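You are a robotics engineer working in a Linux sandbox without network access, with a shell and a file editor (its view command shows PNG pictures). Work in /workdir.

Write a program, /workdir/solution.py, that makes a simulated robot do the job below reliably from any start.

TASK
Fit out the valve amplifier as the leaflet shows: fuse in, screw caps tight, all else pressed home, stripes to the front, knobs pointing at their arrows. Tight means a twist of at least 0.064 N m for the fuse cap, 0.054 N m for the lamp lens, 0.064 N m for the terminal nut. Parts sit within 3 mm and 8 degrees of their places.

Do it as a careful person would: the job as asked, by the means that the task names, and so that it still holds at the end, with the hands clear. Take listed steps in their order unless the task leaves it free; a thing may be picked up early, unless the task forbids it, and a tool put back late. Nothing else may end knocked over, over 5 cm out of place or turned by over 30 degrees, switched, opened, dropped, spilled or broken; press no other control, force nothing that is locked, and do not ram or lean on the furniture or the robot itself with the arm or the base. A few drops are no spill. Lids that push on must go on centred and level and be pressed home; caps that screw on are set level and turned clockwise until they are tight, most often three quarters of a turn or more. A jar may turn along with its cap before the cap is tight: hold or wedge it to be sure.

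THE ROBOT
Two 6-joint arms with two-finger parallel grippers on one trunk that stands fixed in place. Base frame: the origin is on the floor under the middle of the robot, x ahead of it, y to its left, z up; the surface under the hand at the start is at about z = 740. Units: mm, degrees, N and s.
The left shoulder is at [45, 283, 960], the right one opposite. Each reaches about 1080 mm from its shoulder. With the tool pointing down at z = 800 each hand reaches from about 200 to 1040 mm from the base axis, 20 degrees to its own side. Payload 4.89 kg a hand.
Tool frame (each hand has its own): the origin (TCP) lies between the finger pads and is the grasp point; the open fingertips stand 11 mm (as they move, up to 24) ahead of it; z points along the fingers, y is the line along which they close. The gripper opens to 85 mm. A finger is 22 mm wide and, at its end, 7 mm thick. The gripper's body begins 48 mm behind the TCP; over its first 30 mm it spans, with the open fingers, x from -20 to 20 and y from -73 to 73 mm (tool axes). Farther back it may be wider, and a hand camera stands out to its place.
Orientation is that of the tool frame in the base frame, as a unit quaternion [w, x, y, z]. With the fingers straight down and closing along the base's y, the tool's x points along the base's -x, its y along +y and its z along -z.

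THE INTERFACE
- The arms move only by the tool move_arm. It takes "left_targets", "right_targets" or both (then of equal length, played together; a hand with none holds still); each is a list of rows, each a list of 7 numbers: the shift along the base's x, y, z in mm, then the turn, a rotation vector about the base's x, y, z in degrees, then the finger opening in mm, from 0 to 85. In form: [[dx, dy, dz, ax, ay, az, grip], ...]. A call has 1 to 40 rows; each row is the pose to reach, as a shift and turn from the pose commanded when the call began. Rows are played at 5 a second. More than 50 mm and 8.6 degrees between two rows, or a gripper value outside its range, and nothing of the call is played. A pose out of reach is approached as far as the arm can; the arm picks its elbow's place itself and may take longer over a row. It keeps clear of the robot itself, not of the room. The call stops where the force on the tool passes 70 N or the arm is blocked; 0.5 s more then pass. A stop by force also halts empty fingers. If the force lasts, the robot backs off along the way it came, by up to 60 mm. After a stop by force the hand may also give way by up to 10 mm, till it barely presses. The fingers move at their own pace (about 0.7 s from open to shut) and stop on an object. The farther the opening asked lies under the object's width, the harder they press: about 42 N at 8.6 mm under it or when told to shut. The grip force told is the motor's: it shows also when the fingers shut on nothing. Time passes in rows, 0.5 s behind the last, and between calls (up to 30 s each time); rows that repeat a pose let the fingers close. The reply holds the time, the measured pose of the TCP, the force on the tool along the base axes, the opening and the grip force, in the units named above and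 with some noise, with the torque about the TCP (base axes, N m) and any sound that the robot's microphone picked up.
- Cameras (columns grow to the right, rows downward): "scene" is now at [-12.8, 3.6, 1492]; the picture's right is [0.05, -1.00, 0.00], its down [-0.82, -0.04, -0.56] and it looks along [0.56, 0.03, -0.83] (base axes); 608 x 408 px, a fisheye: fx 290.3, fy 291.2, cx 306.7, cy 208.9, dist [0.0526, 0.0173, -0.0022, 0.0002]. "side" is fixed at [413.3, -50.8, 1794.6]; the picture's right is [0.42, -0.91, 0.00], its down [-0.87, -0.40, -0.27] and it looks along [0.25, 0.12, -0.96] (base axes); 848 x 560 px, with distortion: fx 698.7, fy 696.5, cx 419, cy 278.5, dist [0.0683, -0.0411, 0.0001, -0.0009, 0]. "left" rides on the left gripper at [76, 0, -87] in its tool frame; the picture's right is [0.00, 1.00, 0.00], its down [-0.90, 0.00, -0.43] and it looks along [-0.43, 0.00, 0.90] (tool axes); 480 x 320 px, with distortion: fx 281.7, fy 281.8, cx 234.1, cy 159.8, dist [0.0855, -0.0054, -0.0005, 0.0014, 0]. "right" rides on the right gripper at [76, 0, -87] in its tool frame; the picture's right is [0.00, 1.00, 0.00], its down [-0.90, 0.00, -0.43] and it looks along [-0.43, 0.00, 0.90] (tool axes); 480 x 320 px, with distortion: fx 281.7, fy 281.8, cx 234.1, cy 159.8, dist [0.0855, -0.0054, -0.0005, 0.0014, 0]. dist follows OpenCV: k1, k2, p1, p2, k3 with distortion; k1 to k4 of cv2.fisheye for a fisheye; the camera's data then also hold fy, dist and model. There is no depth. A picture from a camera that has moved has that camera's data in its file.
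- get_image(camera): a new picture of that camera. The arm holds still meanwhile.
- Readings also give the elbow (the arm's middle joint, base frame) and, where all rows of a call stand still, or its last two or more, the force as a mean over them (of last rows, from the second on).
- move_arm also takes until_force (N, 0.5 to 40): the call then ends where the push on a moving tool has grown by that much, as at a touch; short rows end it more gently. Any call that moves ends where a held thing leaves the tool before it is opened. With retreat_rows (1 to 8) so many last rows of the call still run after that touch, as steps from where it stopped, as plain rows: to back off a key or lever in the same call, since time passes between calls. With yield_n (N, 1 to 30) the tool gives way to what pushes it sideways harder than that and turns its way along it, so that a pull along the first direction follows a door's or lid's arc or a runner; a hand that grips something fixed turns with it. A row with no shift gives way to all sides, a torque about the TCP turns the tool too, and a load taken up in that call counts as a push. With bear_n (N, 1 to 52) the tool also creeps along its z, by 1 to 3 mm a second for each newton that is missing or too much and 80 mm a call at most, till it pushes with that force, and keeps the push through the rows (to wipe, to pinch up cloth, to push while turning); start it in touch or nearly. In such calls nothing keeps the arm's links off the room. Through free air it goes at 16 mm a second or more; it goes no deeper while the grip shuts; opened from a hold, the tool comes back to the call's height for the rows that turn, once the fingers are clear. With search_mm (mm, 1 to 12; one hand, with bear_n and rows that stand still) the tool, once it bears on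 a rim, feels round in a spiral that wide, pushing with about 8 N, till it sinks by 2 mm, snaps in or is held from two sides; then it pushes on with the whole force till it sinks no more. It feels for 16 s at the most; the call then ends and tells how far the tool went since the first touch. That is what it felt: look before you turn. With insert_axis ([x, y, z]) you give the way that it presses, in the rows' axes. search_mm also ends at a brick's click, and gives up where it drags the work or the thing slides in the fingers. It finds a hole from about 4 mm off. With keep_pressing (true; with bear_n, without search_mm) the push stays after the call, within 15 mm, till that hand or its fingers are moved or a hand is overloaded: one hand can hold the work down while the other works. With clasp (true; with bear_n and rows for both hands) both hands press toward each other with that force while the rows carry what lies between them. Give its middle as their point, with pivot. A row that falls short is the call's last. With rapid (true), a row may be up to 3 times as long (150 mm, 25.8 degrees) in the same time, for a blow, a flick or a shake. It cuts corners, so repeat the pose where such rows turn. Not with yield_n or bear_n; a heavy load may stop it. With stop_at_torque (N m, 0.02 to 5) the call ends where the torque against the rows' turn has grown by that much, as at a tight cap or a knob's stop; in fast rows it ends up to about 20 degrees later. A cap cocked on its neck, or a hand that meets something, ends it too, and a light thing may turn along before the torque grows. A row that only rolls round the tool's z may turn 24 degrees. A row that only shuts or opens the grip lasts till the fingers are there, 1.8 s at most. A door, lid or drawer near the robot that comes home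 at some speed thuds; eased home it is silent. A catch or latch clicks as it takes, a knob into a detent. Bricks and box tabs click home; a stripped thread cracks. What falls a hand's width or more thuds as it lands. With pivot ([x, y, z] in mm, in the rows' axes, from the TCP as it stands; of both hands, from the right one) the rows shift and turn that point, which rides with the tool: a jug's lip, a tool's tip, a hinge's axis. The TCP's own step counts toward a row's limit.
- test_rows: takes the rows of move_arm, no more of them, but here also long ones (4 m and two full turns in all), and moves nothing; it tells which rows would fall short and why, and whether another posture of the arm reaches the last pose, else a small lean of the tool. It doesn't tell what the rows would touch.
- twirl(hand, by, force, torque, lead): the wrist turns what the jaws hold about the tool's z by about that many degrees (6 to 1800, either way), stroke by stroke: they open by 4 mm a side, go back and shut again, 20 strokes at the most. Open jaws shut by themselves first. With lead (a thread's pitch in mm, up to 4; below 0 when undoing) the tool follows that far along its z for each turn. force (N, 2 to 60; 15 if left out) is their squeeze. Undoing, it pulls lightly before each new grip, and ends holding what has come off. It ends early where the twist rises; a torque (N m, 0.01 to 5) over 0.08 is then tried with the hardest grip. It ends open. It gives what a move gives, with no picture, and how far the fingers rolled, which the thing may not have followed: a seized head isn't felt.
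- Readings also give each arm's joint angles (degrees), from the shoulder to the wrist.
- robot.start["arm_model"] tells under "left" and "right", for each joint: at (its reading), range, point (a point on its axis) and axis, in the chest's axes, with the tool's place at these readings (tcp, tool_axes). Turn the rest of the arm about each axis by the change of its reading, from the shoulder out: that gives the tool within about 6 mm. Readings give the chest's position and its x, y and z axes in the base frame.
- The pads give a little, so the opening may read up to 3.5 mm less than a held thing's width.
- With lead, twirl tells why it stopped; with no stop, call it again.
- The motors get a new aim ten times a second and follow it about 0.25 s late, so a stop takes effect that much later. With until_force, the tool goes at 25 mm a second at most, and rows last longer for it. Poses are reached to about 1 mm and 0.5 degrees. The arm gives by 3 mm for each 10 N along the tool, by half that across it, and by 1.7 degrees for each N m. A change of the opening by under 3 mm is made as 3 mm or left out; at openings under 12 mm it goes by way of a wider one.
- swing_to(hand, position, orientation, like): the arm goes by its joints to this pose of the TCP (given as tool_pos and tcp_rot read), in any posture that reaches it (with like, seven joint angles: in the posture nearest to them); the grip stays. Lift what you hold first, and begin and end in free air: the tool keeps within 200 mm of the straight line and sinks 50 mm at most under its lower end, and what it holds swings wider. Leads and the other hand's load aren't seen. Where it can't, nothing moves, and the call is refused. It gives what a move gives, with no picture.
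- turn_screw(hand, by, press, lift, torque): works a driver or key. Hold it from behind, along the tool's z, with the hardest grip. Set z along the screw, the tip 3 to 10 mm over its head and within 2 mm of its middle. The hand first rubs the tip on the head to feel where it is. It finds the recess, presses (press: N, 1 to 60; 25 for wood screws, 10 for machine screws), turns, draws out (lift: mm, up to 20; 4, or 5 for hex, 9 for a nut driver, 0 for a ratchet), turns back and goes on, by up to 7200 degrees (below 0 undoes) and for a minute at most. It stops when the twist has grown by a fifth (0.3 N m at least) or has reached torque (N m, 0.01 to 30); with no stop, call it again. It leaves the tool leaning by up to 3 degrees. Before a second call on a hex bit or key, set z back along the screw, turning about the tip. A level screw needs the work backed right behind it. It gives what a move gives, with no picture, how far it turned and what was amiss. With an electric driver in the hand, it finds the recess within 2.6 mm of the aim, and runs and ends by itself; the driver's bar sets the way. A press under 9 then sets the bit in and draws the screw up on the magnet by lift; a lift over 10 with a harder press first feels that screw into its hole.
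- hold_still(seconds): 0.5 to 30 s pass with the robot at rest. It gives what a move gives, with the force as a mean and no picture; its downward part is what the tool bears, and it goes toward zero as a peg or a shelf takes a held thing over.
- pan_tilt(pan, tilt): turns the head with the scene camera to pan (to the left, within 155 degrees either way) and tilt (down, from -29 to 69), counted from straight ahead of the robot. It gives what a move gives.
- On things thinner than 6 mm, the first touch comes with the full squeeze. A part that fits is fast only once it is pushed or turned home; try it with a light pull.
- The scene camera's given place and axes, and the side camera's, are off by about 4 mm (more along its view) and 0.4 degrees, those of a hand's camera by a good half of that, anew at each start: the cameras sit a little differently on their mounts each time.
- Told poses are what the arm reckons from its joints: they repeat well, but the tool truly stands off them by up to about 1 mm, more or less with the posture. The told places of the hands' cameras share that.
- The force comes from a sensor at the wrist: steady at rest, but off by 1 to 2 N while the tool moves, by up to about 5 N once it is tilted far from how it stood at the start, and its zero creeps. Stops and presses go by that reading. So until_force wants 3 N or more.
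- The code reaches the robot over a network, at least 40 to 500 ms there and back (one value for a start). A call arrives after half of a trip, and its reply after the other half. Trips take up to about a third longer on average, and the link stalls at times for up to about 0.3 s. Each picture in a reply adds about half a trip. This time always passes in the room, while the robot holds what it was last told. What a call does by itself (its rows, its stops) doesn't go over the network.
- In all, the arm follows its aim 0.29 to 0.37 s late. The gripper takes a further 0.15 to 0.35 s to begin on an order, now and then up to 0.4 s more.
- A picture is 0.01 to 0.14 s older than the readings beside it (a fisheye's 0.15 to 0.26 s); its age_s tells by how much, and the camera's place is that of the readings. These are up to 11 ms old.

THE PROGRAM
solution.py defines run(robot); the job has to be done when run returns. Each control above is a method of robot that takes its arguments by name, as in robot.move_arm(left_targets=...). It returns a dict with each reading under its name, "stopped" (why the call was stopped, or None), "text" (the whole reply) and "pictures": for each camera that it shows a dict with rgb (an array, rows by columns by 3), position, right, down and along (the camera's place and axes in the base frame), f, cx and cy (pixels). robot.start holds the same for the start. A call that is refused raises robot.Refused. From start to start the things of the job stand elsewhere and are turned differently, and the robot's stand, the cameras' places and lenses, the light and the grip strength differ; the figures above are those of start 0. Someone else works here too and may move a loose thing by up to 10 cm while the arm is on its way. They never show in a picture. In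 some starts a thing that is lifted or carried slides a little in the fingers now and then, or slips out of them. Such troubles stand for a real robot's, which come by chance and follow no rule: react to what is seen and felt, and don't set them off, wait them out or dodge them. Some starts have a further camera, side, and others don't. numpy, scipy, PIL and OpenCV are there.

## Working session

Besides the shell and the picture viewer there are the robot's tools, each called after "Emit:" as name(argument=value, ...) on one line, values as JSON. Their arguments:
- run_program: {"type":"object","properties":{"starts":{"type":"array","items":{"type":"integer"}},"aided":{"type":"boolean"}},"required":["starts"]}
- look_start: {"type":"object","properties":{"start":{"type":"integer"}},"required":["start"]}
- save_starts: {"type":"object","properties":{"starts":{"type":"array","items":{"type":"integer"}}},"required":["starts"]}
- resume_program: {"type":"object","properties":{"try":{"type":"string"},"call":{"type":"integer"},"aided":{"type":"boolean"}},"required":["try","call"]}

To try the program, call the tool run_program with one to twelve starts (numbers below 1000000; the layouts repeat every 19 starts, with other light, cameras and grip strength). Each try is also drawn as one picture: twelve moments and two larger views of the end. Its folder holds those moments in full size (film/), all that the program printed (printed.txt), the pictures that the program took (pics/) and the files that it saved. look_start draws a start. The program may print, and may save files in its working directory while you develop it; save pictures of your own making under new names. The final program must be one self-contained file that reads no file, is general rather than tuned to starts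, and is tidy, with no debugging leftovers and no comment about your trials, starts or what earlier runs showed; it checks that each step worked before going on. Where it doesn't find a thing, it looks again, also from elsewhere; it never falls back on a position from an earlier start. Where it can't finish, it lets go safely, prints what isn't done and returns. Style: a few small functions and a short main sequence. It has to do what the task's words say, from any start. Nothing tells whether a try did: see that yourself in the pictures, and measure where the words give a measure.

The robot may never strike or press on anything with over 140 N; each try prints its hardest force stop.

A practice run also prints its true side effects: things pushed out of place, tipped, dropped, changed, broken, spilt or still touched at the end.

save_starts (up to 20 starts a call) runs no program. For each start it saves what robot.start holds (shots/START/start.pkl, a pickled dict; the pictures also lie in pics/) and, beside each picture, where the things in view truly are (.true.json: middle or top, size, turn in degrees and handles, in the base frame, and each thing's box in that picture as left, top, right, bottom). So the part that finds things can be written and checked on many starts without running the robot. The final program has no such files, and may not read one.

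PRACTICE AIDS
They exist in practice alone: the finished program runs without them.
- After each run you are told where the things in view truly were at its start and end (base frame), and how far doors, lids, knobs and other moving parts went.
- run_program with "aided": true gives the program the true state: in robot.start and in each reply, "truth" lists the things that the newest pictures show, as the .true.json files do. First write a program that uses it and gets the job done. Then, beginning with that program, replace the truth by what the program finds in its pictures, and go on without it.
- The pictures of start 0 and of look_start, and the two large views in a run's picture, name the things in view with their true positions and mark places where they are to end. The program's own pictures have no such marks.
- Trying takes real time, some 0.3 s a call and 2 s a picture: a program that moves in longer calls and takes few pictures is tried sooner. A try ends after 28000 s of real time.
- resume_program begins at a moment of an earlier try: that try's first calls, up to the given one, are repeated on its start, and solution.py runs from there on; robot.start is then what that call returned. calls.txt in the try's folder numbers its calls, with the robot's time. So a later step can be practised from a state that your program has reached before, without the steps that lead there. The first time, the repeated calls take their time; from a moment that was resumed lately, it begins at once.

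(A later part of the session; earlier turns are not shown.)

```bash
cd /workdir/dev; cat g_plan.py i_main.py
```

```text
# ---------------------------------------------------------------- planning

@dataclass
class Move:
    """Take the part with this stance, and bring it to the target pose."""
    arm: Arm
    pick: np.ndarray
    width: float
    opening: float
    target: np.ndarray
    cost: float


def grasps(part):
    """Rows of stance, width, cost and span for all the ways in which the fingers may take the part where it is."""
    kind, ways, place = part.kind, [], part.flipped() if part.inverted else part.place
    width, length = 2 * kind.radius, kind.height + kind.pins
    if part.lies:
        top = bearing(place[:3, 2])
        shares = {0.5: 0.4, 0.62: 0.6, 0.38: 1.4, 0.75: 1.6, 0.25: 4, 0.85: 8, 0.15: 8}     # of its length, and their costs
        for share, turn, lean in product(shares, (0, 180), (0, 15, 25, 35, 45, 55, -15, -25, -35, -45, -55)):
            ways.append((share * kind.height, top + turn, lean, width, shares[share], width))
        for skew, turn, lean in product((15, -15, 30, -30), (0, 180), (0, 10, -10)):
            span = (width + 22 * abs(spoke(skew)[1])) / spoke(skew)[0]
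            ways.append((kind.height / 2, top + turn + skew, lean, width, 6 + abs(skew) / 5, span))
        for turn, lean in product((90, -90), range(-30, 31, 5)) if length < 72 else ():
            ways.append((length / 2 - kind.pins, top + turn, lean, length, 4, length))
    else:
        leans = (35, -35, 55, -55) if part.inverted else (0, 2, -2, 4, -4) if kind.lead else (0, 8, -8, 20, -20)
        for hold, turn, lean in product(kind.holds, np.arange(kind.flats / 2, 360, kind.flats or 15), leans):
            cost = 3 * kind.holds.index(hold) + 3 * (lean != 0) + abs(lean) / (2 if kind.lead else 8)
            ways.append((hold, bearing(place[:3, 0]) + turn, lean, width, cost, width))
    along, heading, lean, width, cost, span = np.array(ways, float).T
    corner, cosine = 11 * np.abs(np.sin(np.radians(lean))), np.cos(np.radians(lean))
    depth = np.minimum(7, (kind.radius - min(2.5, kind.radius / 2) - corner) / cosine) if part.lies else 0
    stances = np.c_[carry(place, np.outer(along if part.lies else along + corner, UP)), heading, lean]
    return np.c_[backed(stances, fingertip(width) - depth), width, cost, span]


def settled(part, stance):
    """The part's pose once the fingers have shut on it, which draws a lying part into line with them."""
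    skew = wrap(stance[3] - bearing(part.place[:3, 2]), 90) * part.lies
    return upright(part.middle, skew) @ pose(-part.middle) @ part.place


def standoff(stance, gap, top):
    """How far the hand has to draw back for its fingertips to be well over the level top."""
    lean = np.radians(stance[..., 4])
    return (top + 12 + 11 * np.abs(np.sin(lean)) - stance[..., 2]) / np.cos(lean) + fingertip(gap)


def access(bench, arm, stances, gap, top, lift, solids, turns=()):
    """The room that the hand has at each stance, when it draws back from there, when it lifts and when it turns."""
    room = bench.room(arm, stances, gap, solids)
    ways = [(backed(stances, share * standoff(stances, gap, top)), 0) for share in (1, 0.6, 0.3)] + [(raised(stances, lift), 0)]
    for way, leeway in ways + [(stances + [0, 0, 0, turn, 0], -15) for turn in turns]:
        room[room > 0] = np.minimum(room[room > 0], bench.room(arm, way[room > 0], gap, solids, leeway=leeway))
    return room


def crowding(room):
    return np.where(room > 1.2, 30 / room.clip(1.2, 10), np.inf)


def possible_picks(bench, arm, part, solids):
    """Rows of stance, width, cost and opening for the grasps that the arm can get at."""
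    rows, picks = grasps(part), []
    for span, spare in product(np.unique(rows[:, 7]), (14, 7)):
        some, opening = rows[rows[:, 7] == span], min(max(span + spare, 15), 85)
        room = access(bench, arm, some[:, :5], opening, part.top, part.lift, solids)
        cost = some[:, 6] + crowding(room) + arm.strain(some[:, :5]) + 4 * (spare < 10) + (arm is not bench.active)
        cost += 6 * (np.abs(wrap(some[:, None, :5] - arm.tried)) < [25, 25, 25, 20, 12]).all(2).sum(1)
        picks.append(np.c_[some[:, :6], cost, np.full(len(some), opening)])
    picks = np.vstack(picks)
    return picks[np.isfinite(picks[:, 6])]


def moves_to(bench, arm, part, picks, goal, solids, seat=None):
    """The moves that bring the part to where goal is and into its posture, cheapest first."""
    kind = part.kind
    tilts = (0,) if goal.lies == part.lies else (-90, 90)
    index, turn, tilt = np.array(list(product(range(len(picks)), range(0, 360, 15), tilts)), int).reshape(-1, 3).T
    holds = (inverse(tool_pose(picks[:, :5])) @ [settled(part, pick) for pick in picks])[index]
    headings = picks[index, 3] + turn + (0 if part.lies else bearing(goal.place[:3, 0]) - bearing(part.place[:3, 0]))
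    puts = np.c_[np.zeros((len(index), 3)), wrap(headings), picks[index, 4] + tilt]
    targets = tool_pose(puts) @ holds
    puts[:, :3] = goal.middle - carry(targets, UP[None] * kind.height / 2)[:, 0]
    targets[:, :3, 3] += puts[:, :3]
    cost = picks[index, 6] + np.abs(puts[:, 4]) / 20
    fits = (np.abs(targets[:, 2, 2] - goal.place[2, 2]) < 0.1) & (np.abs(puts[:, 4]) < 66)
    if seat and kind.period and (part.keyed or not kind.mark):
        fits &= np.abs(wrap(turn, kind.period)) < 1
        cost += 4 * ((holds[:, :3, 0] @ [1, 0, 0] < 0.55) & bool(kind.mark) & (not kind.flats))
    for width in np.unique(picks[:, 5]):
        some = np.flatnonzero(fits & (picks[index, 5] == width))
        _, sample, same = np.unique(puts[some].round(), axis=0, return_index=True, return_inverse=True)
        stances = puts[some[sample]]
        lift, turns = (seat.hover, range(-STROKE, 0, 30) if seat.turns else ()) if seat else (goal.lift, ())
        room = access(bench, arm, stances, width + 9, goal.top, lift, solids, turns)
        cost[some] += (crowding(room) + arm.strain(stances))[same.ravel()]
    order = [i for i in np.argsort(cost) if fits[i] and np.isfinite(cost[i])]
    _, firsts = np.unique(np.round(bearing(targets[order, :3, 2 if goal.lies else 0]) / 45), return_index=True)
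    return [Move(arm, picks[index[i], :5], *picks[index[i], [5, 7]], targets[i], cost[i]) for i in np.take(order, np.sort(firsts))]


def open_spots(bench, near, solids):
    """A few places among the known things, clear of the table's front edge and with much room round them."""
    spots = level_grid(*BENCH, TABLE, 15).reshape(-1, 3)
    for toward_edge in (0, 50):
        spots = spots[bench.area.find_simplex(spots[:, :2] - (toward_edge, 0)) >= 0]
    room = np.minimum(clearance(solids, spots + 10 * UP, enough=100), bench.clutter.distance(spots + 10 * UP))
    worth, chosen = np.where(room > 40, room - 0.1 * np.linalg.norm(spots - near, axis=1), -np.inf), []
    while len(chosen) < 6 and np.isfinite(worth.max()):
        chosen.append(spots[worth.argmax()])
        worth[np.linalg.norm(spots - chosen[-1], axis=1) < 80] = -np.inf
    return chosen


def resting_places(bench, part, seat, lies, solids):
    """Where the part may wait between two grasps: on the table, or with its pins in a hole of the rack."""
    kind = part.kind
    if kind.pins and not lies:
        holes = RACK_HOLES if kind is CAPACITOR else [(x, y, z) for k, x, y, z in RACK_STOCK if k is kind]
        rests = [Part(kind, bench.rack @ upright(hole)) for hole in holes]
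        return [rest for rest in rests if clearance(solids, rest.middle[None])[0] > kind.radius]
    spots = open_spots(bench, (part.middle + seat.place(bench.chassis)[:3, 3]) / 2, solids)
    return [Part(kind, lying_pose(kind, spot + UP * kind.radius, 0) if lies else upright(spot)) for spot in spots]


def first_move(bench, part, seat, regrasps, solids):
    """The first move of a way into the seat with so many regrasps, or None."""
    if regrasps < part.lies + 2 * part.inverted:
        return None
    picks = [(arm, possible_picks(bench, arm, part, solids)) for arm in bench.arms]

    def moves(goal, seat=None):
        found = [move for arm, rows in picks if len(rows) for move in moves_to(bench, arm, part, rows, goal, solids, seat)]
        return sorted(found, key=lambda move: move.cost)[:4]

    if not regrasps:
        return next(iter(moves(Part(part.kind, seat.place(bench.chassis)), seat)), None)
    rests = resting_places(bench, part, seat, part.inverted or part.lies and regrasps > 1, solids)
    for move in sorted((move for rest in rests for move in moves(rest)), key=lambda move: move.cost)[:12]:
        if first_move(bench, Part(part.kind, move.target, keyed=part.keyed and not part.lies), seat, regrasps - 1, solids):
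            return move


# ---------------------------------------------------------------- the job

def advance(bench, part, seat):
    """Bring the part into its seat, or else one step nearer to it. Tells whether the part was moved."""
    plans = ((regrasps, first_move(bench, part, seat, regrasps, bench.solids(part))) for regrasps in range(3))
    regrasps, move = next((plan for plan in plans if plan[1]), (0, None))
    if move is None and not part.lies:
        bench.doubts.append(replace(part))
        raise Trouble(f"the {part.kind.name} cannot be brought to its seat")
    if move is None:
        roll_out(bench, part)
    elif not take_hold(bench, part, move):
        return False
    elif seat.turns and seat.holds(part, bench.chassis):
        screw_tight(bench, move.arm, seat)
    elif regrasps:
        lift(move.arm)
        set_down(bench, move.arm, move.target)
    else:
        lift(move.arm)
        install(bench, move.arm, seat, move.target)
    return True


def fill(bench, seat):
    """See one part home in this seat."""
    parts = [part for part in bench.loose if part.kind is seat.kind]
    if not parts:
        raise Trouble(f"no {seat.kind.name} is to be seen")
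    part = min(parts, key=lambda part: (not seat.holds(part, bench.chassis), bench.doubts_on(part), part.lies, part.middle[0]))
    moved = True
    if bench.attempts[seat] % 3 == 2 and part.kind in (FUSE_CAP, CAPACITOR, CAN) and part.place[2, 3] < TABLE + DECK - 5:
        part.place = part.flipped()     # it has failed twice, so it may be standing on its head
    for _ in range(12):
        if part.seated and is_home(bench, part, seat):
            bench.loose.remove(part)
            return bench.fitted.append(seat)
        if part.lies and moved:
            find_bottom(bench, part)
        elif part.kind.mark and not (part.lies or part.inverted or part.keyed):
            find_mark(bench, part)
        moved = advance(bench, part, seat)
    raise Trouble(f"the {seat.kind.name} does not get home")


def fill_all(bench):
    for seat in SEATS:
        if seat not in bench.fitted:
            fill(bench, seat)


def run(robot):
    bench = Bench(robot)
    for _ in range(20):
        try:
            bench.survey()
            fill_all(bench)
            inspect(bench)
            fill_all(bench)
            break
        except (Trouble, robot.Refused) as trouble:
            print(f"Looking again: {trouble}.")
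            let_go(bench)
    for arm in bench.arms:
        with suppress(Trouble):
            bench.park(arm)
    undone = [seat.kind.name for seat in SEATS if seat not in bench.fitted]
    print("Not done: " + ", ".join(undone) if undone else "The amplifier is fitted out.")
```

```bash
cd /workdir/dev; cat a_core.py c_things.py d_arm.py; cat z_dev.py
```

```text
"""Fit out the valve amplifier, part by part, in the order of its leaflet.

Lengths are in mm, angles in degrees. A pose is a 4 x 4 matrix in the base frame.
A stance is [x, y, z, heading, lean] of a tool: the heading is the way its camera
faces, and the lean swings the fingers from straight down toward the heading.
"""
from collections import Counter
from contextlib import suppress
from dataclasses import dataclass, replace
from functools import cache, partial
from itertools import product

import cv2
import numpy as np
from scipy.ndimage import distance_transform_edt, gaussian_filter, maximum_filter
from scipy.optimize import least_squares
from scipy.signal import fftconvolve
from scipy.spatial import Delaunay, cKDTree
from scipy.spatial.transform import Rotation

TABLE = 740.0
UP = np.array([0.0, 0.0, 1.0])


class Trouble(Exception):
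    """A step went amiss and has to be looked at anew."""


# ---------------------------------------------------------------- geometry

def unit(v):
    return v / (np.linalg.norm(v, axis=-1, keepdims=True) + 1e-12)


def wrap(angle, period=360.0):
    return (angle + period / 2) % period - period / 2


def bearing(v):
    return np.degrees(np.arctan2(v[..., 1], v[..., 0]))


def spoke(angle):
    a = np.radians(angle)
    return np.stack([np.cos(a), np.sin(a), 0 * a], -1)


def pose(place=(0, 0, 0), turn=(0, 0, 0)):
    """The pose with this origin and this rotation vector."""
    m = np.eye(4)
    m[:3, :3] = Rotation.from_rotvec(np.array(turn, float), degrees=True).as_matrix()
    m[:3, 3] = place
    return m


def upright(place, yaw=0.0):
    return pose(place, (0, 0, yaw))


def inverse(m):
    return np.linalg.inv(m)


def carry(m, points):
    return np.asarray(points, float) @ np.swapaxes(m[..., :3, :3], -1, -2) + (
        m[..., None, :3, 3] if m.ndim > 2 else m[:3, 3])


def turn_between(a, b):
    """The rotation vector that takes the axes of pose a to those of pose b."""
    return Rotation.from_matrix(b[..., :3, :3] @ a[:3, :3].T).as_rotvec(degrees=True)


def tool_pose(stance):
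    stance = np.asarray(stance, float)
    ahead, lean = spoke(stance[..., 3]), np.radians(stance[..., 4:])
    m = np.zeros(stance.shape[:-1] + (4, 4))
    m[..., :3, 0] = -ahead * np.cos(lean) - UP * np.sin(lean)
    m[..., :3, 1] = spoke(stance[..., 3] + 90)
    m[..., :3, 2] = ahead * np.sin(lean) - UP * np.cos(lean)
    m[..., :3, 3] = stance[..., :3]
    m[..., 3, 3] = 1
    return m


def stance_of(tool):
    lean = np.degrees(np.arctan2(-tool[2, 0], -tool[2, 2]))
    return np.array([*tool[:3, 3], wrap(bearing(tool[:3, 1]) - 90), lean])


def between(start, end, step, turn):
    """Evenly spaced stances that follow start and finish with end."""
    way = np.asarray(end, float) - start
    count = max(1, int(np.ceil(max(np.linalg.norm(way[:3]) / step, np.linalg.norm(way[3:]) / turn))))
    return start + np.arange(1, count + 1)[:, None] / count * way


# ---------------------------------------------------------------- the chassis and the rack

PLATE_MOVES = SLIDING * [[1], [1], [0.4]]
BENCH = (300, -650), (1100, 650)
DECK = 50.0
SHELF = 20.0
CIRCLE = np.arange(7.5, 360, 15)
RINGS = [(-88, -3, 20), (88, -3, 20), (0, 58, 19), (-48, 58, 15), (48, 58, 15)]
DECK_RINGS = np.vstack([arc((x, y, DECK), r, CIRCLE, shade) for x, y, outer in RINGS
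                        for r, shade in ((outer, 1), (11.7, -1))])
DECK_MARKS = np.vstack([DECK_RINGS, polygon(rectangle(149.5, 89.5, DECK), 12, -1)])
CHASSIS = [box((-150, -90, 0), (150, 90, DECK)), drum(9, DECK, 72, -128, -62), drum(9, DECK, 61, -87, -62),
           *(drum(4, DECK, 65, x, -62) for x in (-42, 0, 42)), *(drum(5, DECK, 68, x, -62) for x in (87, 128)),
           *(drum(13, DECK, 57, x, -3) for x in (-29, 29)),
           *(box((side * 82, 47, DECK), (side * 146, 74, 106)) for side in (-1, 1)),
           *(box((side * 89, 33, DECK), (side * 139, 88, 100)) for side in (-1, 1))]
RACK = box((-135, -62.5, 0), (135, 62.5, SHELF))
RACK_HOLES = [(-35, 34, SHELF), (35, 34, SHELF)]
RACK_MARKS = np.vstack([polygon(rectangle(135, 62.5, SHELF), 6), *(arc(hole, 8, np.arange(0, 360, 8)) for hole in RACK_HOLES)])


def find_plate(views, marks, former, solids=()):
    """The pose of a thing on the table whose level top carries these marks, or None. It turns little from a former pose."""
    grid = level_grid(*BENCH, TABLE + marks[0, 2], 2.5)
    yaws, least = (np.arange(0, 360, 2), 0.4) if former is None else (bearing(former[:3, 0]) + np.arange(-40, 41, 2), 0.3)
    for place, score in sightings(edge_field(views, grid, solids), grid, marks, yaws, 1):
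        if score > least:
            return fit(views, lambda eye: marks, nudged(place, -marks[0, 2] * SHIFTS[2]), PLATE_MOVES, 6, solids)[0]


def calibrate(views, chassis):
    """Find how the camera sits on its hand from views of the deck from all round; returns the chassis's pose."""
    arm, free = views[0].arm, np.vstack([SLIDING, SHIFTS[2]]) * [[1], [1], [0.3], [1]]
    for reach in (9, 2, 0):
        seen = [fit([view], lambda eye: DECK_MARKS, chassis, free, reach) for view in views]
        traces = [Trace(view, DECK_RINGS, place, 0, None) for view, (place, quality, _) in zip(views, seen) if quality > 0.4]
        edges = [(t, *t.nearest(1.2)) for t in traces if len(t.points) > 20]
        if len(edges) < 4:
            raise Trouble("the deck did not show well enough to set up a camera")

        def guess(x, start=upright([*chassis[:2, 3], TABLE], bearing(chassis[:3, 0]))):
            return MOUNT @ pose(x[:3], x[3:6]), nudged(start, np.r_[x[6:9], 0, 0, x[9]])

        def misfit(x):
            mount, place = guess(x)
            off = np.concatenate([(((t.view.project(carry(place, t.local), mount) - t.uv) * t.normal).sum(1) - offset)
                                  * strength for t, offset, strength in edges])
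            return np.r_[off / np.sqrt(1 + np.abs(off) / 0.3), x[:3] / 5, x[3:6] / 0.6, x[8] / 2]

        arm.mount, chassis = guess(least_squares(misfit, np.zeros(10)).x)
    return chassis


# ---------------------------------------------------------------- the arms

SPAN, ROLL = 812.0, 165.0
STROKE = 90     # how far the hand turns at a time when it screws something on
PARKED = (280, 640, 1080, 20, 0)
PALM = [box((-20, -40, -85), (20, 40, -48)), drum(38, -113, -85), box((62, -22, -118), (97, 22, -81)),
        box((-55, -17, -129), (-30, 17, -78))]
WRIST_BALLS = [(50, 0, -120, 22), (0, 0, -145, 42), (0, 0, -195, 45), (0, 0, -242, 60)]
TRUNK = [box((-200, -480, 0), (130, 480, 1050)), box((-200, -130, 0), (130, 130, 1600))]


@cache
def hand_balls(gap):
    edges = np.vstack([solid.corners(-2.5) for solid in PALM if not solid.round])
    return np.vstack([solid.balls() for solid in PALM + finger_solids(gap)] + [WRIST_BALLS, np.c_[edges, np.full(len(edges), 3)]])


def raised(stance, by):
    return stance + np.multiply.outer(by, [0, 0, 1, 0, 0])


def backed(stance, by):
    """The stance drawn back along its own fingers."""
    way = tool_pose(stance)[..., :3, 2] * np.asarray(by)[..., None]
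    return stance - np.concatenate([way, 0 * way[..., :2]], -1)


class Arm:
    """One arm: its readings, its reach and its plain moves."""

    def __init__(self, robot, side):
        self.robot, self.side = robot, side
        self.sign = 1 if side == "left" else -1
        self.shoulder = np.array(robot.start["chest position"]) + (60, 420 * self.sign, 0)
        self.mount, self.grip, self.snapped = MOUNT, 85.0, False
        self.load = self.hold = self.origin = None
        self.tried = np.zeros((0, 5))       # the stances with which it has reached for parts, and their twins
        self.read(robot.start)

    def read(self, reply):
        w, x, y, z = reply[self.side + "_tcp_rot"]
        self.tool = pose(reply[self.side + "_tool_pos"], Rotation.from_quat([x, y, z, w]).as_rotvec(degrees=True))
        self.gap, self.force = reply[self.side + "_finger_gap"], np.array(reply[self.side + "_contact_force"])
        self.snapped |= "snap" in str(reply.get("heard"))
        return reply

    def mirrored(self, stance):
        """This arm's match of a stance of the left arm."""
        return np.array(stance, float) * [1, self.sign, 1, self.sign, 1]

    def links(self, tool):
        """Where the wrist's joints lie for tool poses, how far the arm spans and how far the hand rolls."""
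        z = tool[..., :3, 2]
        wrist = tool[..., :3, 3] - 242 * z
        out = wrist - self.shoulder
        aside = np.degrees(np.arcsin(np.minimum(134 / np.hypot(out[..., 0], out[..., 1]), 1)))
        plane = bearing(out) + self.sign * aside
        across = spoke(plane + 90)
        stem = unit(np.cross(z, across))
        joints = np.stack([wrist - 100 * stem + self.sign * share * across for share in (0, 67, 134)], -2)
        roll = np.degrees(np.arctan2((tool[..., :3, 1] * stem).sum(-1), -(tool[..., :3, 0] * stem).sum(-1)))
        return joints, np.linalg.norm(joints[..., -1, :] - self.shoulder, axis=-1), roll, plane

    def leeway(self, stance):
        """About how far the arm is from its joints' ends, from the other shoulder and from folding onto itself."""
        tool = tool_pose(stance)
        _, span, roll, plane = self.links(tool)
        fold = (tool[..., :3, 2] * spoke(plane + 90 * self.sign)).sum(-1)
        return np.min([SPAN - span, span - 220, 2 * (ROLL - np.abs(roll)), 5 * (57 + plane * self.sign), 200 * (0.76 - fold)], 0)

    def strain(self, stance):
        """A cost that grows as the arm nears its limits."""
        _, span, roll, _ = self.links(tool_pose(stance))
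        return (span - 770).clip(0) / 10 + (np.abs(roll) - 110).clip(0) / 15

    def within_reach(self, stance):
        """The stance, shifted toward the shoulder or away from it as far as needed."""
        shifted = stance + np.outer(sorted(range(-80, 300, 5), key=abs), [*unit(self.shoulder[:2] - stance[:2]), 0, 0, 0])
        return shifted[(self.leeway(shifted) > 0).argmax()]

    def unwound(self, stance):
        """The same stance, with its heading counted the way that the wrist really turns."""
        *_, roll, plane = self.links(tool_pose(stance))
        return np.r_[stance[:3], plane - roll + wrap(stance[3] - plane + roll), stance[4]]

    @property
    def stance(self):
        return self.unwound(stance_of(self.tool))

    def stance_for(self, place):
        """The stance that puts the held part at this pose."""
        return stance_of(place @ inverse(self.hold))

    def play(self, stances, **options):
        return self.follow(tool_pose(stances), **options)

    def follow(self, tools, **options):
        """Play tool poses as the rows of one call; returns why it was stopped, if it was."""
        shifts = np.round(tools[:, :3, 3] - self.tool[:3, 3])
        rows = np.c_[shifts, turn_between(self.tool, tools), np.full(len(tools), self.grip)]
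        stopped = self.read(self.robot.move_arm(**{self.side + "_targets": rows.tolist()}, **options))["stopped"]
        if self.load:
            self.load.place = self.tool @ self.hold
            if self.gap < self.load.kind.radius:
                name, self.load = self.load.kind.name, None
                raise Trouble(f"the {name} left the fingers")
        return stopped

    def glide(self, goal, step=35.0):
        """Go straight through free air."""
        for allowed in (1.2, 4):
            path = between(self.stance, self.unwound(goal), step, 8)
            for first in range(0, len(path), 20):
                if stopped := self.play(path[first:first + 20]):
                    raise Trouble(f"the {self.side} arm was {stopped}")
            if np.linalg.norm(self.tool[:3, 3] - goal[:3]) < allowed:
                return
        raise Trouble(f"the {self.side} arm fell short")

    def feel(self, goal, force, step=2.0):
        """Creep straight to the goal; tells whether a touch ended the move before."""
        path = between(self.stance, self.unwound(goal), step, 3)
        return any(self.play(path[first:first + 40], until_force=force) for first in range(0, len(path), 40))

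    def sink(self, level, force, step=2.0):
        """Creep straight down to below the level, till a touch; returns how far above the level that was."""
        self.feel(raised(self.stance, level - self.stance[2] - 4 - force / 2), force, step)
        return self.stance[2] - level

    def search(self, spread=3):
        """Feel round in a spiral while bearing down."""
        self.play([self.stance] * 2, bear_n=9, search_mm=spread, insert_axis=[0, 0, -1])

    def sweep(self):
        """Turn slowly through a good quarter while bearing down; where the held part catches, feel round for its holes."""
        start = self.stance
        for _ in range(4):
            turn = min(start[3] + 96 - self.stance[3], 50)
            if turn < 3 or self.stance[2] < start[2] - 2:
                return
            if self.play(between(self.stance, self.stance + [0, 0, 0, turn, 0], 1, 1.3), bear_n=7, stop_at_torque=0.07):
                self.rise(3)
                self.play([np.r_[start[:2], self.stance[2:]]])
                self.search(2)

    def is_caught(self):
        """Whether a nudge to either side shows the held part to stand in something."""
        aside, pushes = np.round(2.3 * self.tool[:3, 1]), []
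        for shift in (aside + UP, -2 * aside, aside - UP):
            self.play([self.stance + np.r_[shift, 0, 0]] * 3)
            pushes.append(self.force @ unit(aside))
        return pushes[1] - pushes[0] > 3

    def stroke(self, lead):
        """Screw on by one stroke and turn the open hand back; tells whether the twist rose."""
        start = self.tool
        reply = self.read(self.robot.twirl(hand=self.side, by=STROKE, force=15, torque=0.1, lead=lead))
        self.grip, back = self.gap, bearing((inverse(self.tool) @ start)[:3, 0])
        self.follow(np.array([self.tool @ upright(0, turn) for turn in np.linspace(0, back, int(abs(back) / 8) + 2)]))
        return "torque" in (reply["stopped"] or "")

    def rise(self, by):
        self.play(between(self.stance, raised(self.stance, by), 15, 8))

    def set_grip(self, grip):
        self.grip = float(np.clip(grip, 0, 85))
        self.play([self.stance] * 2)

    def look(self):
        return View(self.robot.get_image(camera=self.side)["pictures"][self.side], self)


# ================================================================ DEV ONLY
import pickle, json, os, sys, time, traceback, functools
np.set_printoptions(precision=1, suppress=True, linewidth=200)
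CFG = json.load(open('/workdir/dev/cfg.json'))
LOG = open('log.txt', 'w'); META = open('views.pkl', 'wb')
class D: n = 0; t = 0; depth = 0; truth = []; bench = None; troubles = 0; T0 = time.time(); tag = ''
def log(*a): print(f'{D.n:4d} {D.t:6.0f} ' + ' ' * D.depth, *a, file=LOG, flush=True)
NAMES = {'knob': 'pointer knob', 'capacitor': 'filter capacitor', 'fuse': 'cartridge fuse', 'rectifier': 'rectifier valve'}
def centre(p): return carry(p.place, UP * (p.kind.height - p.kind.pins) / 2)
def vs(p):
    name = NAMES.get(p.kind.name, p.kind.name)
    ts = [t for t in D.truth if t['name'] == name or ('nut' in name and 'nut' in t['name'])]
    s = f"{p.kind.name} {centre(p)} {'L%.0f' % bearing(p.place[:3, 2]) if p.lies else 'S%.0f' % bearing(p.place[:3, 0])} q{p.quality:.2f}"
    if ts:
        t = min(ts, key=lambda t: np.linalg.norm(t['centre'] - centre(p)))
        s += f" | err {centre(p) - t['centre']} " + (f"yaw {t['yaw']:.0f}" if p.lies else f"dyaw {wrap(bearing(p.place[:3, 0]) - 90 - t['yaw']):.0f}") + f" tilt {t['tilt']}"
    return s
class Proxy:
    def __init__(s, r): s.r = r; s.start = r.start; s.Refused = r.Refused
    def __getattr__(s, k):
        f = getattr(s.r, k)
        def g(**o):
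            r = f(**o); D.n += 1; D.t = r.get('t', D.t)
            if k == 'get_image': D.truth = r.get('truth', []); p = dict(r['pictures'][o['camera']]); p['jpg'] = cv2.imencode('.jpg', p.pop('rgb'), [cv2.IMWRITE_JPEG_QUALITY, 98, cv2.IMWRITE_JPEG_SAMPLING_FACTOR, cv2.IMWRITE_JPEG_SAMPLING_FACTOR_444])[1]; D.pic = p
            if r.get('heard'): log('heard', r['heard'])
            if k == 'twirl': log('twirl', r[o['hand'] + '_contact_force'], r.get('fingers rolled'), r.get('strokes'), (r['stopped'] or '')[:80], r[o['hand'] + '_tool_pos'], r[o['hand'] + '_joint angles'][-1])
            elif 'stop_at_torque' in o: s_ = [k for k in o if 'targ' in k][0][:-7]; log('sweep', r[s_ + 'tool_pos'], r[s_ + 'contact_force'], r[s_ + 'moment'], r[s_ + 'joint angles'][-1], (r['stopped'] or '')[:90])
            elif 'search_mm' in o: log('search', [k for k in o if 'targ' in k][0][:1], r[[k for k in o if 'targ' in k][0][:-7] + 'tool_pos'], r[[k for k in o if 'targ' in k][0][:-7] + 'contact_force'], (r['stopped'] or '').split(':')[-1].split(';')[0], [v for k, v in r.items() if 'went' in k])
            elif r.get('stopped') and 'until_force' not in o: log('STOP', r['stopped'][:200])
            D.last = r
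            return r
        return g
def watch(owner, name, before=None, after=None):
    f = getattr(owner, name) if owner else globals()[name]
    @functools.wraps(f)
    def g(*a, **o):
        if before: log(name, before(*a, **o)); D.depth += 1
        old, D.tag = D.tag, name if not owner else D.tag
        try: r = f(*a, **o)
        finally: D.depth -= bool(before); D.tag = old
        if after:
            s = after(r, *a, **o)
            if s is not None: log(name, '->', s)
        return r
    setattr(owner, name, g) if owner else globals().__setitem__(name, g)
def dump(p): return p.kind.name, p.place.copy()
def _look(v, arm):
    b = D.bench
    pickle.dump(dict(n=D.n, pic=D.pic, side=arm.side, tool=arm.tool, gap=arm.gap, mount=arm.mount, tag=D.tag, truth=D.truth, chassis=b.chassis, rack=b.rack,
                     loose=[dump(p) for p in b.loose], fitted=[SEATS.index(s) for s in b.fitted], load=arm.load and dump(arm.load)), META); META.flush()
def _fill(b, seat):
    D.bench = b
    st = dict(n=D.n, chassis=b.chassis, rack=b.rack, cloud=b.cloud, area=b.area.points, loose=[(*dump(p), p.keyed) for p in b.loose], fitted=[SEATS.index(s) for s in b.fitted],
              arms=[(a.mount, a.grip) for a in b.arms], active=b.active and b.arms.index(b.active))
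    pickle.dump(st, open(f'state{D.n}.pkl', 'wb'))
    return f'=========== {SEATS.index(seat)} {seat.kind.name} real {time.time() - D.T0:.0f} cpu {time.process_time():.0f}'
def _let(b):
    D.troubles += 1; e = sys.exc_info()[1]
    log('TROUBLE', e, [f'{f.name}' for f in traceback.extract_tb(e.__traceback__) if f.name != 'g'])
    log('last reply:', D.last['text'][:300].replace('\n', ' '))
    if D.troubles > CFG.get('troubles', 3): raise SystemExit
    return ''
def _chassis(r, b, v, c):
    t = [t for t in D.truth if 'chassis' in t['name']]
    return f"{(r - b.chassis)[:3, 3]} {wrap(bearing(r[:3, 0]) - bearing(b.chassis[:3, 0])):.1f} q{D.fit[1]:.2f} n{D.fit[2]}" + (f" err {r[:2, 3] - t[0]['centre'][:2]}" if t else '') + ' HELD ' + vs(v.arm.load) + f' gap {v.arm.gap}'
def _init(r, b, robot): D.bench = b
watch(Bench, '__init__', None, _init)
watch(Arm, 'look', None, _look)
watch(None, 'fit', None, lambda r, *a, **o: setattr(D, 'fit', r))
watch(Bench, 'survey', lambda b: '', lambda r, b: f"chassis {b.chassis[:2, 3]} {bearing(b.chassis[:3, 0]):.1f} rack {b.rack[:2, 3]} {bearing(b.rack[:3, 0]):.1f} cloud {len(b.cloud)} " + '; '.join(f"{p.kind.name} {p.middle[0]:.0f},{p.middle[1]:.0f}{'L' * int(p.lies)} {p.score:.2f}*{p.quality:.2f}" for p in b.loose if p.score).replace('screening ', ''))
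watch(Bench, 'merit', None, lambda r, b, p, v, s: f'{p.kind.name} {p.middle} {p.lies} {r:.3f}' if r > .035 else None)
watch(None, 'fill', _fill)
watch(None, 'let_go', _let)
watch(Part, 'refit', None, lambda r, p, *a, **o: f'{vs(p)} n{r}' if D.tag in ('locate', 'inspect') else None)
watch(None, 'locate'); watch(None, 'find_mark', lambda *a: ''); watch(None, 'find_bottom', lambda *a: '', lambda r, b, p: vs(p))
watch(Part, 'mark_in', None, lambda r, *a: f'{r[0]:.2f} {r[1]:.1f}')
watch(Part, 'pattern', None, lambda r, *a: f'{r}'[:5])
watch(None, 'refit_chassis', None, _chassis)
watch(None, 'is_home', None, lambda r, b, p, s: f'{r} ' + vs(p))
watch(None, 'take_hold', lambda b, p, m: f'{m.arm.side} {m.pick} w{m.width:.0f} o{m.opening:.0f} c{m.cost:.1f} to {m.target[:3, 3]}')
watch(None, 'set_down', lambda b, a, p: f'{a.stance_for(p)}')
watch(None, 'install', lambda *a: '')
watch(None, 'has_slid', None, lambda r, a, v: ('SLID ' + vs(a.load)) if r else None)
watch(None, 'roll_out', lambda b, p: vs(p))
watch(Arm, 'sink', None, lambda r, a, l, f, *x: f"{r:.1f} F{f} {a.stance} {D.last[a.side + '_contact_force']}")
watch(None, 'press', lambda *a: ''); watch(None, 'inspect', lambda *a: '')
_play = Arm.follow; D.forces = []
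def play(a, *x, **o):
    r = _play(a, *x, **o); D.forces = D.forces[-2:] + [a.force]; return r
Arm.follow = play
watch(Arm, 'is_caught', None, lambda r, a: f'{r} {(D.forces[1] - D.forces[0]) @ a.tool[:3, 1]:.1f} {D.forces[0]} {D.forces[1]}')
_run = run
def run(robot):
    if CFG.get('state'):
        st = pickle.load(open(CFG['state'], 'rb')); K = {s.kind.name: s.kind for s in SEATS}; real = Bench.survey; D.n = st['n']
        def once(b):
            Bench.survey = real
            b.chassis, b.rack, b.cloud, b.area = st['chassis'], st['rack'], st['cloud'], Delaunay(st['area']); b.clutter = Clutter(b.cloud)
            b.loose = [Part(K[k], p, kd) for k, p, kd in st['loose']]; b.fitted = [SEATS[i] for i in st['fitted']]
            for a, (m, g) in zip(b.arms, st['arms']): a.mount, a.grip = m, g
            b.active = None if st['active'] is None else b.arms[st['active']]
        Bench.survey = once
    if CFG.get('seats'): SEATS[:] = [SEATS[i] for i in CFG['seats']]
    try: _run(Proxy(robot))
    except SystemExit: print('dev stop')
    except Exception: log(traceback.format_exc()); print(traceback.format_exc()[-400:])
    log(f'END real {time.time() - D.T0:.0f} cpu {time.process_time():.0f}')
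def _fake(r, b):
    for p, t in zip([p for p in b.loose if p.kind is DRIVER], CFG.pop('turn', ())): p.place = p.place @ upright(0, t)
watch(Bench, 'survey', None, _fake)
if CFG.get('shifts'):
    _all = fill_all
    def fill_all(b):
        for k in CFG.pop('shifts', ()):
            b.misses = k; b.survey()
        _all(b)
```

```bash
cd /workdir; ls runs | tail -15; cat dev/ctx.sh dev/short.sh; sed -n 1,200p runs/045_start231/log.txt | cut -c1-200 | tail -150
```

```text
043_start220
043_start221
044_start217
045_start212
045_start217
045_start222
045_start223
045_start224
045_start225
045_start226
045_start227
045_start228
045_start229
045_start230
045_start231
#!/bin/bash
# ctx.sh run start [before]
f=/workdir/runs/$(printf %03d $1)_start$2/log.txt
grep -v "merit\|end_shade" $f | cut -c1-${4:-230} | grep -B${3:-14} -A1 "TROUBLE"
#!/bin/bash
grep -v "merit\|end_shade\|last reply" /workdir/runs/$(printf %03d $1)_start$2/log.txt | cut -c1-190 | sed -n ${3:-3},${4:-90}p | awk '{$1="";$2=""; print}' | sed 's/is_caught -> \(.\)[a-z]* \([-0-9.]*\).*/c\1/; s/sink -> \([-0-9.]*\) \(F[0-9]*\) \(\[[^]]*\]\).*/\1 \2/; s/sweep.*\] \([-0-9.]*\) *\(stop\)*.*/sw \1 \2/' | tr '\n' '|' ; echo
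 171    292   set_down [453.1  23.5 773.9 -48.5  45. ]
 175    301    sink -> 6.9 F4 [453.2  22.8 774.8 -48.4  44.8] [-0.5, 1.4, -2.0]
 177    304   take_hold left [465.1   9.4 774.1 -48.5   0. ] w18 o32 c8.3 to [577.8 222.6 802.1]
 180    310    refit -> fuse cap [464.9  10.  752.8] S-48 q0.61 | err [-0.1  0.  -0.2] dyaw 90 tilt 0 n66
 183    315   install 
 187    321    refit_chassis -> [-0.   0.3 -0.2] 0.0 q0.89 n112 err [-0.2 -0. ] HELD fuse cap [578.3 222.9 856.9] S45 q0.46 | err [-0.7 -0.1 -1.1] dyaw 80 tilt 1 gap 18.7
 189    328    sink -> 2.9 F5 [577.4 222.4 837.9  45.   -0.1] [0.1, -0.5, -0.6]
 190    336    twirl [0.0, -0.7, -0.7] 90.0 2  [577.5, 223.1, 837.6] -38.4
 192    347    twirl [-0.1, 0.2, -1.0] 90.0 2  [578.0, 222.7, 837.2] -38.2
 194    359    twirl [0.0, -0.4, -0.3] 90.0 2  [577.9, 222.7, 836.7] -38.0
 196    370    twirl [0.5, -0.3, 0.1] 90.0 2  [577.9, 222.7, 836.2] -37.7
 198    382    twirl [0.3, -0.4, 0.0] 90.0 2  [577.8, 222.8, 836.4] -37.7
 200    394    twirl [-0.3, -0.4, -0.6] 90.0 2  [577.8, 222.9, 836.1] -37.1
 202    405    twirl [-0.1, -0.2, 0.5] 90.0 2  [577.8, 222.9, 835.8] -37.1
 204    423    twirl [0.2, -0.3, -0.5] 61.0 3 the twist at the wrist rose to the torque asked for [578.3, 222.6, 835.3] -33.7
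 206    439    twirl [0.0, 0.2, -0.8] 1.0 2 the twist at the wrist rose to the torque asked for [578.2, 222.9, 835.4] 50.5
 208    442   press 
 211    448    sink -> 0.2 F4 [578.5 223.2 851.7  44.9   0. ] [-0.2, -0.2, -0.6]
 212    450   is_home -> True fuse cap [577.8 222.6 814.8] S-180 q0.46 | err [ -1.2  -0.4 -43.2] dyaw -145 tilt 1
 212    450  fill =========== 2 lamp lens real 448 cpu 54
 212    450   take_hold left [493.7 -67.  767.1   0.    0. ] w18 o32 c14.2 to [577.8 181.6 794.1]
 217    458    refit -> lamp lens [494.  -67.2 748.8] S0 q0.63 | err [-0.  -0.2 -0.2] dyaw -4 tilt 0 n42
 220    464   install 
 224    469    refit_chassis -> [-0.6  0.1  0.1] -0.0 q0.89 n46 err [-0.7 -0.3] HELD lamp lens [577.6 181.1 829.5] S-45 q0.64 | err [-0.4  0.1 -0.5] dyaw -11 tilt 0 gap 17.5
 226    474    sink -> 2.9 F5 [578.2 181.5 823.8 -45.2  -0.4] [0.3, -0.8, -0.4]
 227    482    twirl [0.2, -0.4, -0.2] 90.0 2  [577.7, 181.5, 823.4] -124.2
 229    493    twirl [0.2, -0.3, -0.6] 90.0 2  [577.9, 181.7, 823.3] -124.0
 231    505    twirl [0.5, -0.3, 0.4] 90.0 2  [577.8, 181.7, 822.9] -123.9
 233    517    twirl [0.6, -0.5, -0.4] 90.0 2  [577.9, 181.7, 822.6] -123.6
 235    529    twirl [-0.4, 0.1, -0.2] 90.0 2  [577.8, 181.7, 822.4] -123.8
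 237    541    twirl [-0.2, -0.1, -0.6] 90.0 2  [578.0, 181.8, 822.2] -123.7
 239    553    twirl [-0.3, -0.7, -0.7] 90.0 2  [577.7, 181.4, 821.6] -123.1
 241    564    twirl [-0.1, -0.4, 0.1] 90.0 2  [577.8, 181.5, 821.4] -123.2
 243    580    twirl [-0.2, -0.2, -0.6] 1.0 2 the twist at the wrist rose to the torque asked for [577.8, 181.7, 821.3] -45.7
 245    594    twirl [-0.1, 0.4, -0.6] 1.0 2 the twist at the wrist rose to the torque asked for [577.8, 181.7, 821.4] -40.6
 247    597   press 
 250    603    sink -> 0.3 F4 [578.  181.7 835.8 -45.    0. ] [-0.6, -0.2, -0.2]
 251    605   is_home -> True lamp lens [577.8 181.6 802.8] S-180 q0.64 | err [ -0.2   0.6 -27.2] dyaw -146 tilt 0
 251    605  fill =========== 3 black nut real 542 cpu 56
 251    605   take_hold left [ 516.7 -163.5  768.2    0.     0. ] w15 o29 c10.6 to [577.9 -33.4 795.1]
 257    614    refit -> black nut [ 516.6 -163.8  748. ] S0 q0.51 n60
 260    620   install 
 264    625    refit_chassis -> [0. 0. 0.] 0.0 q0.94 n23 err [-0.2 -0.4] HELD black nut [577.4 -33.2 836.2] S60 q0.61 gap 15.6
 266    630    sink -> 11.7 F5 [578.5 -33.4 834.3  60.1  -0.1] [0.0, -0.2, -0.2]
 269    634    is_caught -> False 0.8 [ 0.3 -0.8 -1.6] [-0.3 -0.2 -1.7]
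 270    641    search l [577.6, -33.5, 827.2] [-0.1, 0.0, -0.4]  it sank and bears again, or is held from two sides [[-0.4, -0.4, -0.1]]
 271    649    twirl [0.7, -0.7, -1.3] 90.0 2  [577.6, -33.9, 827.3] 0.5
 273    660    twirl [0.3, -0.6, -0.7] 90.0 2  [577.3, -32.9, 826.7] 0.3
 275    672    twirl [-0.5, 0.0, -1.2] 90.0 2  [578.0, -33.4, 826.7] 0.2
 277    684    twirl [0.5, 0.4, -1.8] 90.0 2  [578.0, -33.4, 826.5] 0.8
 279    696    twirl [0.0, -0.4, -1.0] 90.0 2  [578.0, -33.5, 826.0] 0.1
 281    707    twirl [-0.2, -0.1, -1.5] 90.0 2  [577.8, -33.3, 826.0] 0.7
 283    719    twirl [0.0, 0.1, -0.6] 90.0 2  [578.1, -33.5, 825.8] 1.1
 285    730    twirl [0.3, -0.5, -1.5] 90.0 2  [578.0, -33.3, 825.7] 1.0
 287    742    twirl [-0.1, -0.1, -0.8] 90.0 2  [578.0, -33.1, 825.2] 1.2
 289    754    twirl [0.0, -1.0, -1.5] 90.0 2  [577.8, -33.0, 825.1] 1.7
 291    766    twirl [-0.9, -0.2, -0.6] 90.0 2  [578.1, -33.1, 825.2] 1.7
 293    777    twirl [0.7, -0.6, -1.6] 90.0 2  [578.0, -33.1, 825.3] 1.8
 295    789    twirl [1.1, 0.1, -1.1] 90.0 2  [577.9, -33.1, 825.2] 2.2
 297    801    twirl [-0.4, 0.2, -0.5] 90.0 2  [577.9, -33.3, 824.2] 1.6
 299    813    twirl [0.1, -0.5, -1.1] 90.0 2  [578.0, -33.3, 824.2] 2.0
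 301    824    twirl [-0.9, 0.1, -1.1] 90.0 2  [578.0, -33.3, 824.3] 2.2
 303    836    twirl [0.0, -0.5, -1.2] 90.0 2  [578.0, -33.5, 824.4] 2.5
 305    848    twirl [-0.1, -0.6, -0.8] 90.0 2  [577.7, -33.2, 823.9] 3.0
 307    860    twirl [-0.3, -0.6, -1.0] 90.0 2  [578.1, -33.2, 823.9] 2.6
 309    871    twirl [-0.3, 0.2, -0.9] 90.0 2  [577.8, -33.2, 824.1] 3.3
 311    883    twirl [-0.2, 1.1, -1.1] 90.0 2  [577.8, -33.1, 824.2] 2.8
 313    895    twirl [-0.7, 0.3, -1.8] 90.0 2  [577.8, -33.2, 823.7] 3.4
 315    907    twirl [-0.1, -0.1, -0.3] 90.0 2  [577.9, -33.3, 823.1] 3.0
 317    925    twirl [-0.6, -0.7, -0.6] 61.0 3 the twist at the wrist rose to the torque asked for [577.8, -33.2, 823.1] 4.3
 319    941    twirl [-0.4, 0.1, 0.0] 1.0 2 the twist at the wrist rose to the torque asked for [577.9, -33.1, 823.3] 87.2
 321    944   press 
 324    950    sink -> -0.1 F4 [577.9 -34.  834.9  60.2  -0.2] [0.5, -0.4, -0.6]
 325    951   is_home -> True black nut [577.9 -33.4 803.1] S-180 q0.61
 325    951  fill =========== 4 red nut real 764 cpu 58
 325    951   take_hold left [496.7  77.1 768.2   0.    0. ] w15 o29 c10.6 to [577.9   7.6 795.1]
 330    961    refit -> red nut [496.7  77.  748. ] S0 q0.56 n61
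 333    967   install 
 337    972    refit_chassis -> [0.  0.2 0.4] 0.0 q0.92 n65 err [-0.1 -0.1] HELD red nut [578.8   7.6 836.1] S60 q0.71 gap 15.6
 339    977    sink -> 4.5 F5 [577.1   6.5 828.9  60.1   0.3] [0.1, -0.1, -0.3]
 340    985    twirl [-0.2, -0.5, -0.6] 90.0 2  [576.5, 8.5, 828.8] -3.1
 342    997    twirl [0.8, -0.6, 0.0] 90.0 2  [577.6, 7.8, 828.6] -2.8
 344   1009    twirl [-0.6, -0.1, -0.8] 90.0 2  [577.6, 7.9, 828.3] -3.1
 346   1021    twirl [-0.1, -0.5, -0.8] 90.0 2  [577.6, 8.0, 827.9] -3.0
 348   1032    twirl [0.5, 0.1, -1.6] 90.0 2  [577.5, 8.2, 827.7] -3.3
 350   1044    twirl [-0.2, 0.6, -0.9] 90.0 2  [577.8, 7.9, 827.4] -2.6
 352   1056    twirl [0.2, -0.1, -1.7] 90.0 2  [577.9, 7.8, 827.5] -2.3
 354   1067    twirl [0.7, 0.2, -0.7] 90.0 2  [577.9, 8.0, 827.3] -2.6
 356   1079    twirl [-0.1, 0.0, -0.7] 90.0 2  [577.8, 7.8, 826.9] -2.4
 358   1090    twirl [-0.7, 0.3, -1.2] 90.0 2  [577.8, 7.8, 826.6] -2.7
 360   1102    twirl [0.6, 0.3, -0.8] 90.0 2  [577.8, 7.7, 826.3] -2.5
 362   1114    twirl [0.5, 0.5, -1.0] 90.0 2  [577.8, 7.7, 826.1] -2.4
 364   1125    twirl [0.4, 0.1, -1.2] 90.0 2  [577.9, 7.7, 825.8] -2.3
 366   1137    twirl [-0.5, -0.1, -1.0] 90.0 2  [577.8, 8.1, 825.4] -2.4
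 368   1149    twirl [-0.2, 0.0, -1.1] 90.0 2  [577.6, 8.1, 825.2] -2.5
 370   1161    twirl [0.3, -0.2, -1.2] 90.0 2  [577.9, 8.0, 824.9] -2.5
 372   1172    twirl [-1.0, 0.1, -2.0] 90.0 2  [577.9, 7.9, 824.6] -2.3
 374   1184    twirl [0.1, 0.2, -1.7] 90.0 2  [578.0, 7.7, 824.5] -2.0
 376   1196    twirl [0.5, -0.2, -1.2] 90.0 2  [578.0, 7.6, 824.4] -2.0
 378   1207    twirl [-0.4, -0.3, -1.0] 90.0 2  [578.0, 7.7, 824.3] -2.0
 380   1219    twirl [-0.3, -0.2, -1.6] 90.0 2  [577.7, 7.9, 824.3] -2.1
 382   1230    twirl [-0.2, -0.4, -1.7] 90.0 2  [577.7, 8.0, 823.8] -2.0
 384   1242    twirl [0.3, -0.1, -1.5] 90.0 2  [577.9, 7.9, 823.7] -1.8
 386   1261    twirl [-0.2, 0.0, -1.2] 61.0 3 the twist at the wrist rose to the torque asked for [578.0, 7.8, 823.7] 0.4
 388   1277    twirl [-0.7, -0.3, -1.0] 1.0 2 the twist at the wrist rose to the torque asked for [578.0, 7.9, 823.8] 85.1
 390   1280   press 
 393   1286    sink -> -0.2 F4 [577.9   7.6 834.8  60.    0. ] [0.5, -0.7, -0.9]
 394   1287   is_home -> True red nut [577.9   7.6 803.1] S-180 q0.71
 394   1287  fill =========== 5 knob real 969 cpu 61
 394   1287   find_mark 
 400   1298    refit -> knob [ 664.  -114.8  748. ] S0 q0.63 | err [ 0.  -0.8  0. ] dyaw 12 tilt 0 n57
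 400   1298    mark_in -> 1.38 -12.8
 400   1298   take_hold left [ 664.  -114.8  768.   302.2    0. ] w22 o36 c9.8 to [577.8 136.6 793.1]
 403   1302    refit -> knob [ 663.7 -114.6  748. ] S-13 q0.55 | err [-0.3 -0.6  0. ] dyaw -1 tilt 0 n61
 403   1302    mark_in -> 1.14 -0.6
 406   1307   install 
 410   1312    refit_chassis -> [-0.4  0.   0.2] -0.0 q0.89 n67 err [-0.5 -0.4] HELD knob [578.2 136.4 831.7] S-0 q0.59 | err [-0.8 -0.6 -0.3] dyaw -1 tilt 0 gap 22.8
 412   1317    sink -> 9.8 F5 [578.3 136.1 832.  -45.2   0.1] [0.2, -0.4, -0.3]
 415   1322    is_caught -> False 0.8 [ 0.4 -0.6 -1.4] [ 0.4  0.5 -1.4]
 416   1328    search l [577.6, 136.7, 822.3] [1.0, 0.4, 0.1]  it sank and bears again, or is held from two sides [[-0.3, 0.6, 0.2]]
 417   1331    heard snap
 417   1331    sink -> -0.9 F18 [578.  136.4 821.3 -45.1   0.6] [0.6, -0.4, 0.4]
 419   1334   press 
 422   1342    sink -> -0.2 F25 [578.  136.3 832.8 -45.1   0. ] [1.0, -1.0, -0.1]
 423   1343   find_mark 
 426   1347    refit -> knob [577.6 136.7 801.3] S0 q0.80 | err [-0.4 -0.3  0.3] dyaw -1 tilt 0 n58
 426   1347    mark_in -> 1.42 1.4
 426   1347   is_home -> True knob [577.6 136.7 801.3] S1 q0.59 | err [-0.4 -0.3  0.3] dyaw 0 tilt 0
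 426   1347  fill =========== 6 knob real 1011 cpu 64
 426   1347   find_mark 
 430   1354    refit -> knob [ 680.3 -159.2  748. ] S0 q0.59 | err [-0.7 -0.2  0. ] dyaw -19 tilt 0 n58
 430   1354    mark_in -> 1.48 18.2
 432   1357    refit -> knob [ 680.6 -158.6  748. ] S18 q0.68 | err [-0.4  0.4  0. ] dyaw -1 tilt 0 n57
 432   1357    mark_in -> 1.47 1.3
 432   1357   take_hold left [ 680.6 -158.6  768.   334.5    0. ] w22 o36 c9.8 to [577.8  94.6 793.1]
 435   1362    refit -> knob [ 680.4 -159.   748. ] S20 q0.62 | err [-0.6 -0.   0. ] dyaw 1 tilt 0 n61
 435   1362    mark_in -> 1.27 -3.0
 438   1367   install 
 442   1372    refit_chassis -> [-0.5 -0.   0.6] -0.0 q0.89 n115 err [-0.6 -0.4] HELD knob [578.   93.9 831.4] S0 q0.58 | err [ 0.  -0.1 -0.6] dyaw 0 tilt 0 gap 22.8
 444   1378    sink -> -0.4 F5 [577.6  94.7 822.  -44.9   0.4] [-0.4, 0.2, -0.7]
 445   1381    heard snap
 445   1381    sink -> -1.6 F18 [577.9  94.8 820.8 -44.9   0.4] [-0.3, -0.4, 0.0]
 447   1383   press 
 450   1391    sink -> -0.1 F25 [577.3  94.8 832.9 -44.9   0.3] [0.8, -0.6, -0.3]
 451   1392   find_mark 
 454   1397    refit -> knob [577.5  94.6 801.7] S-0 q0.78 | err [-0.5 -0.4  0.7] dyaw 1 tilt 0 n58
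 454   1397    mark_in -> 1.42 -1.0
 454   1397   is_home -> True knob [577.5  94.6 801.7] S-1 q0.58 | err [-0.5 -0.4  0.7] dyaw 0 tilt 0
 454   1397  fill =========== 7 knob real 1043 cpu 67
 454   1397   find_mark 
```

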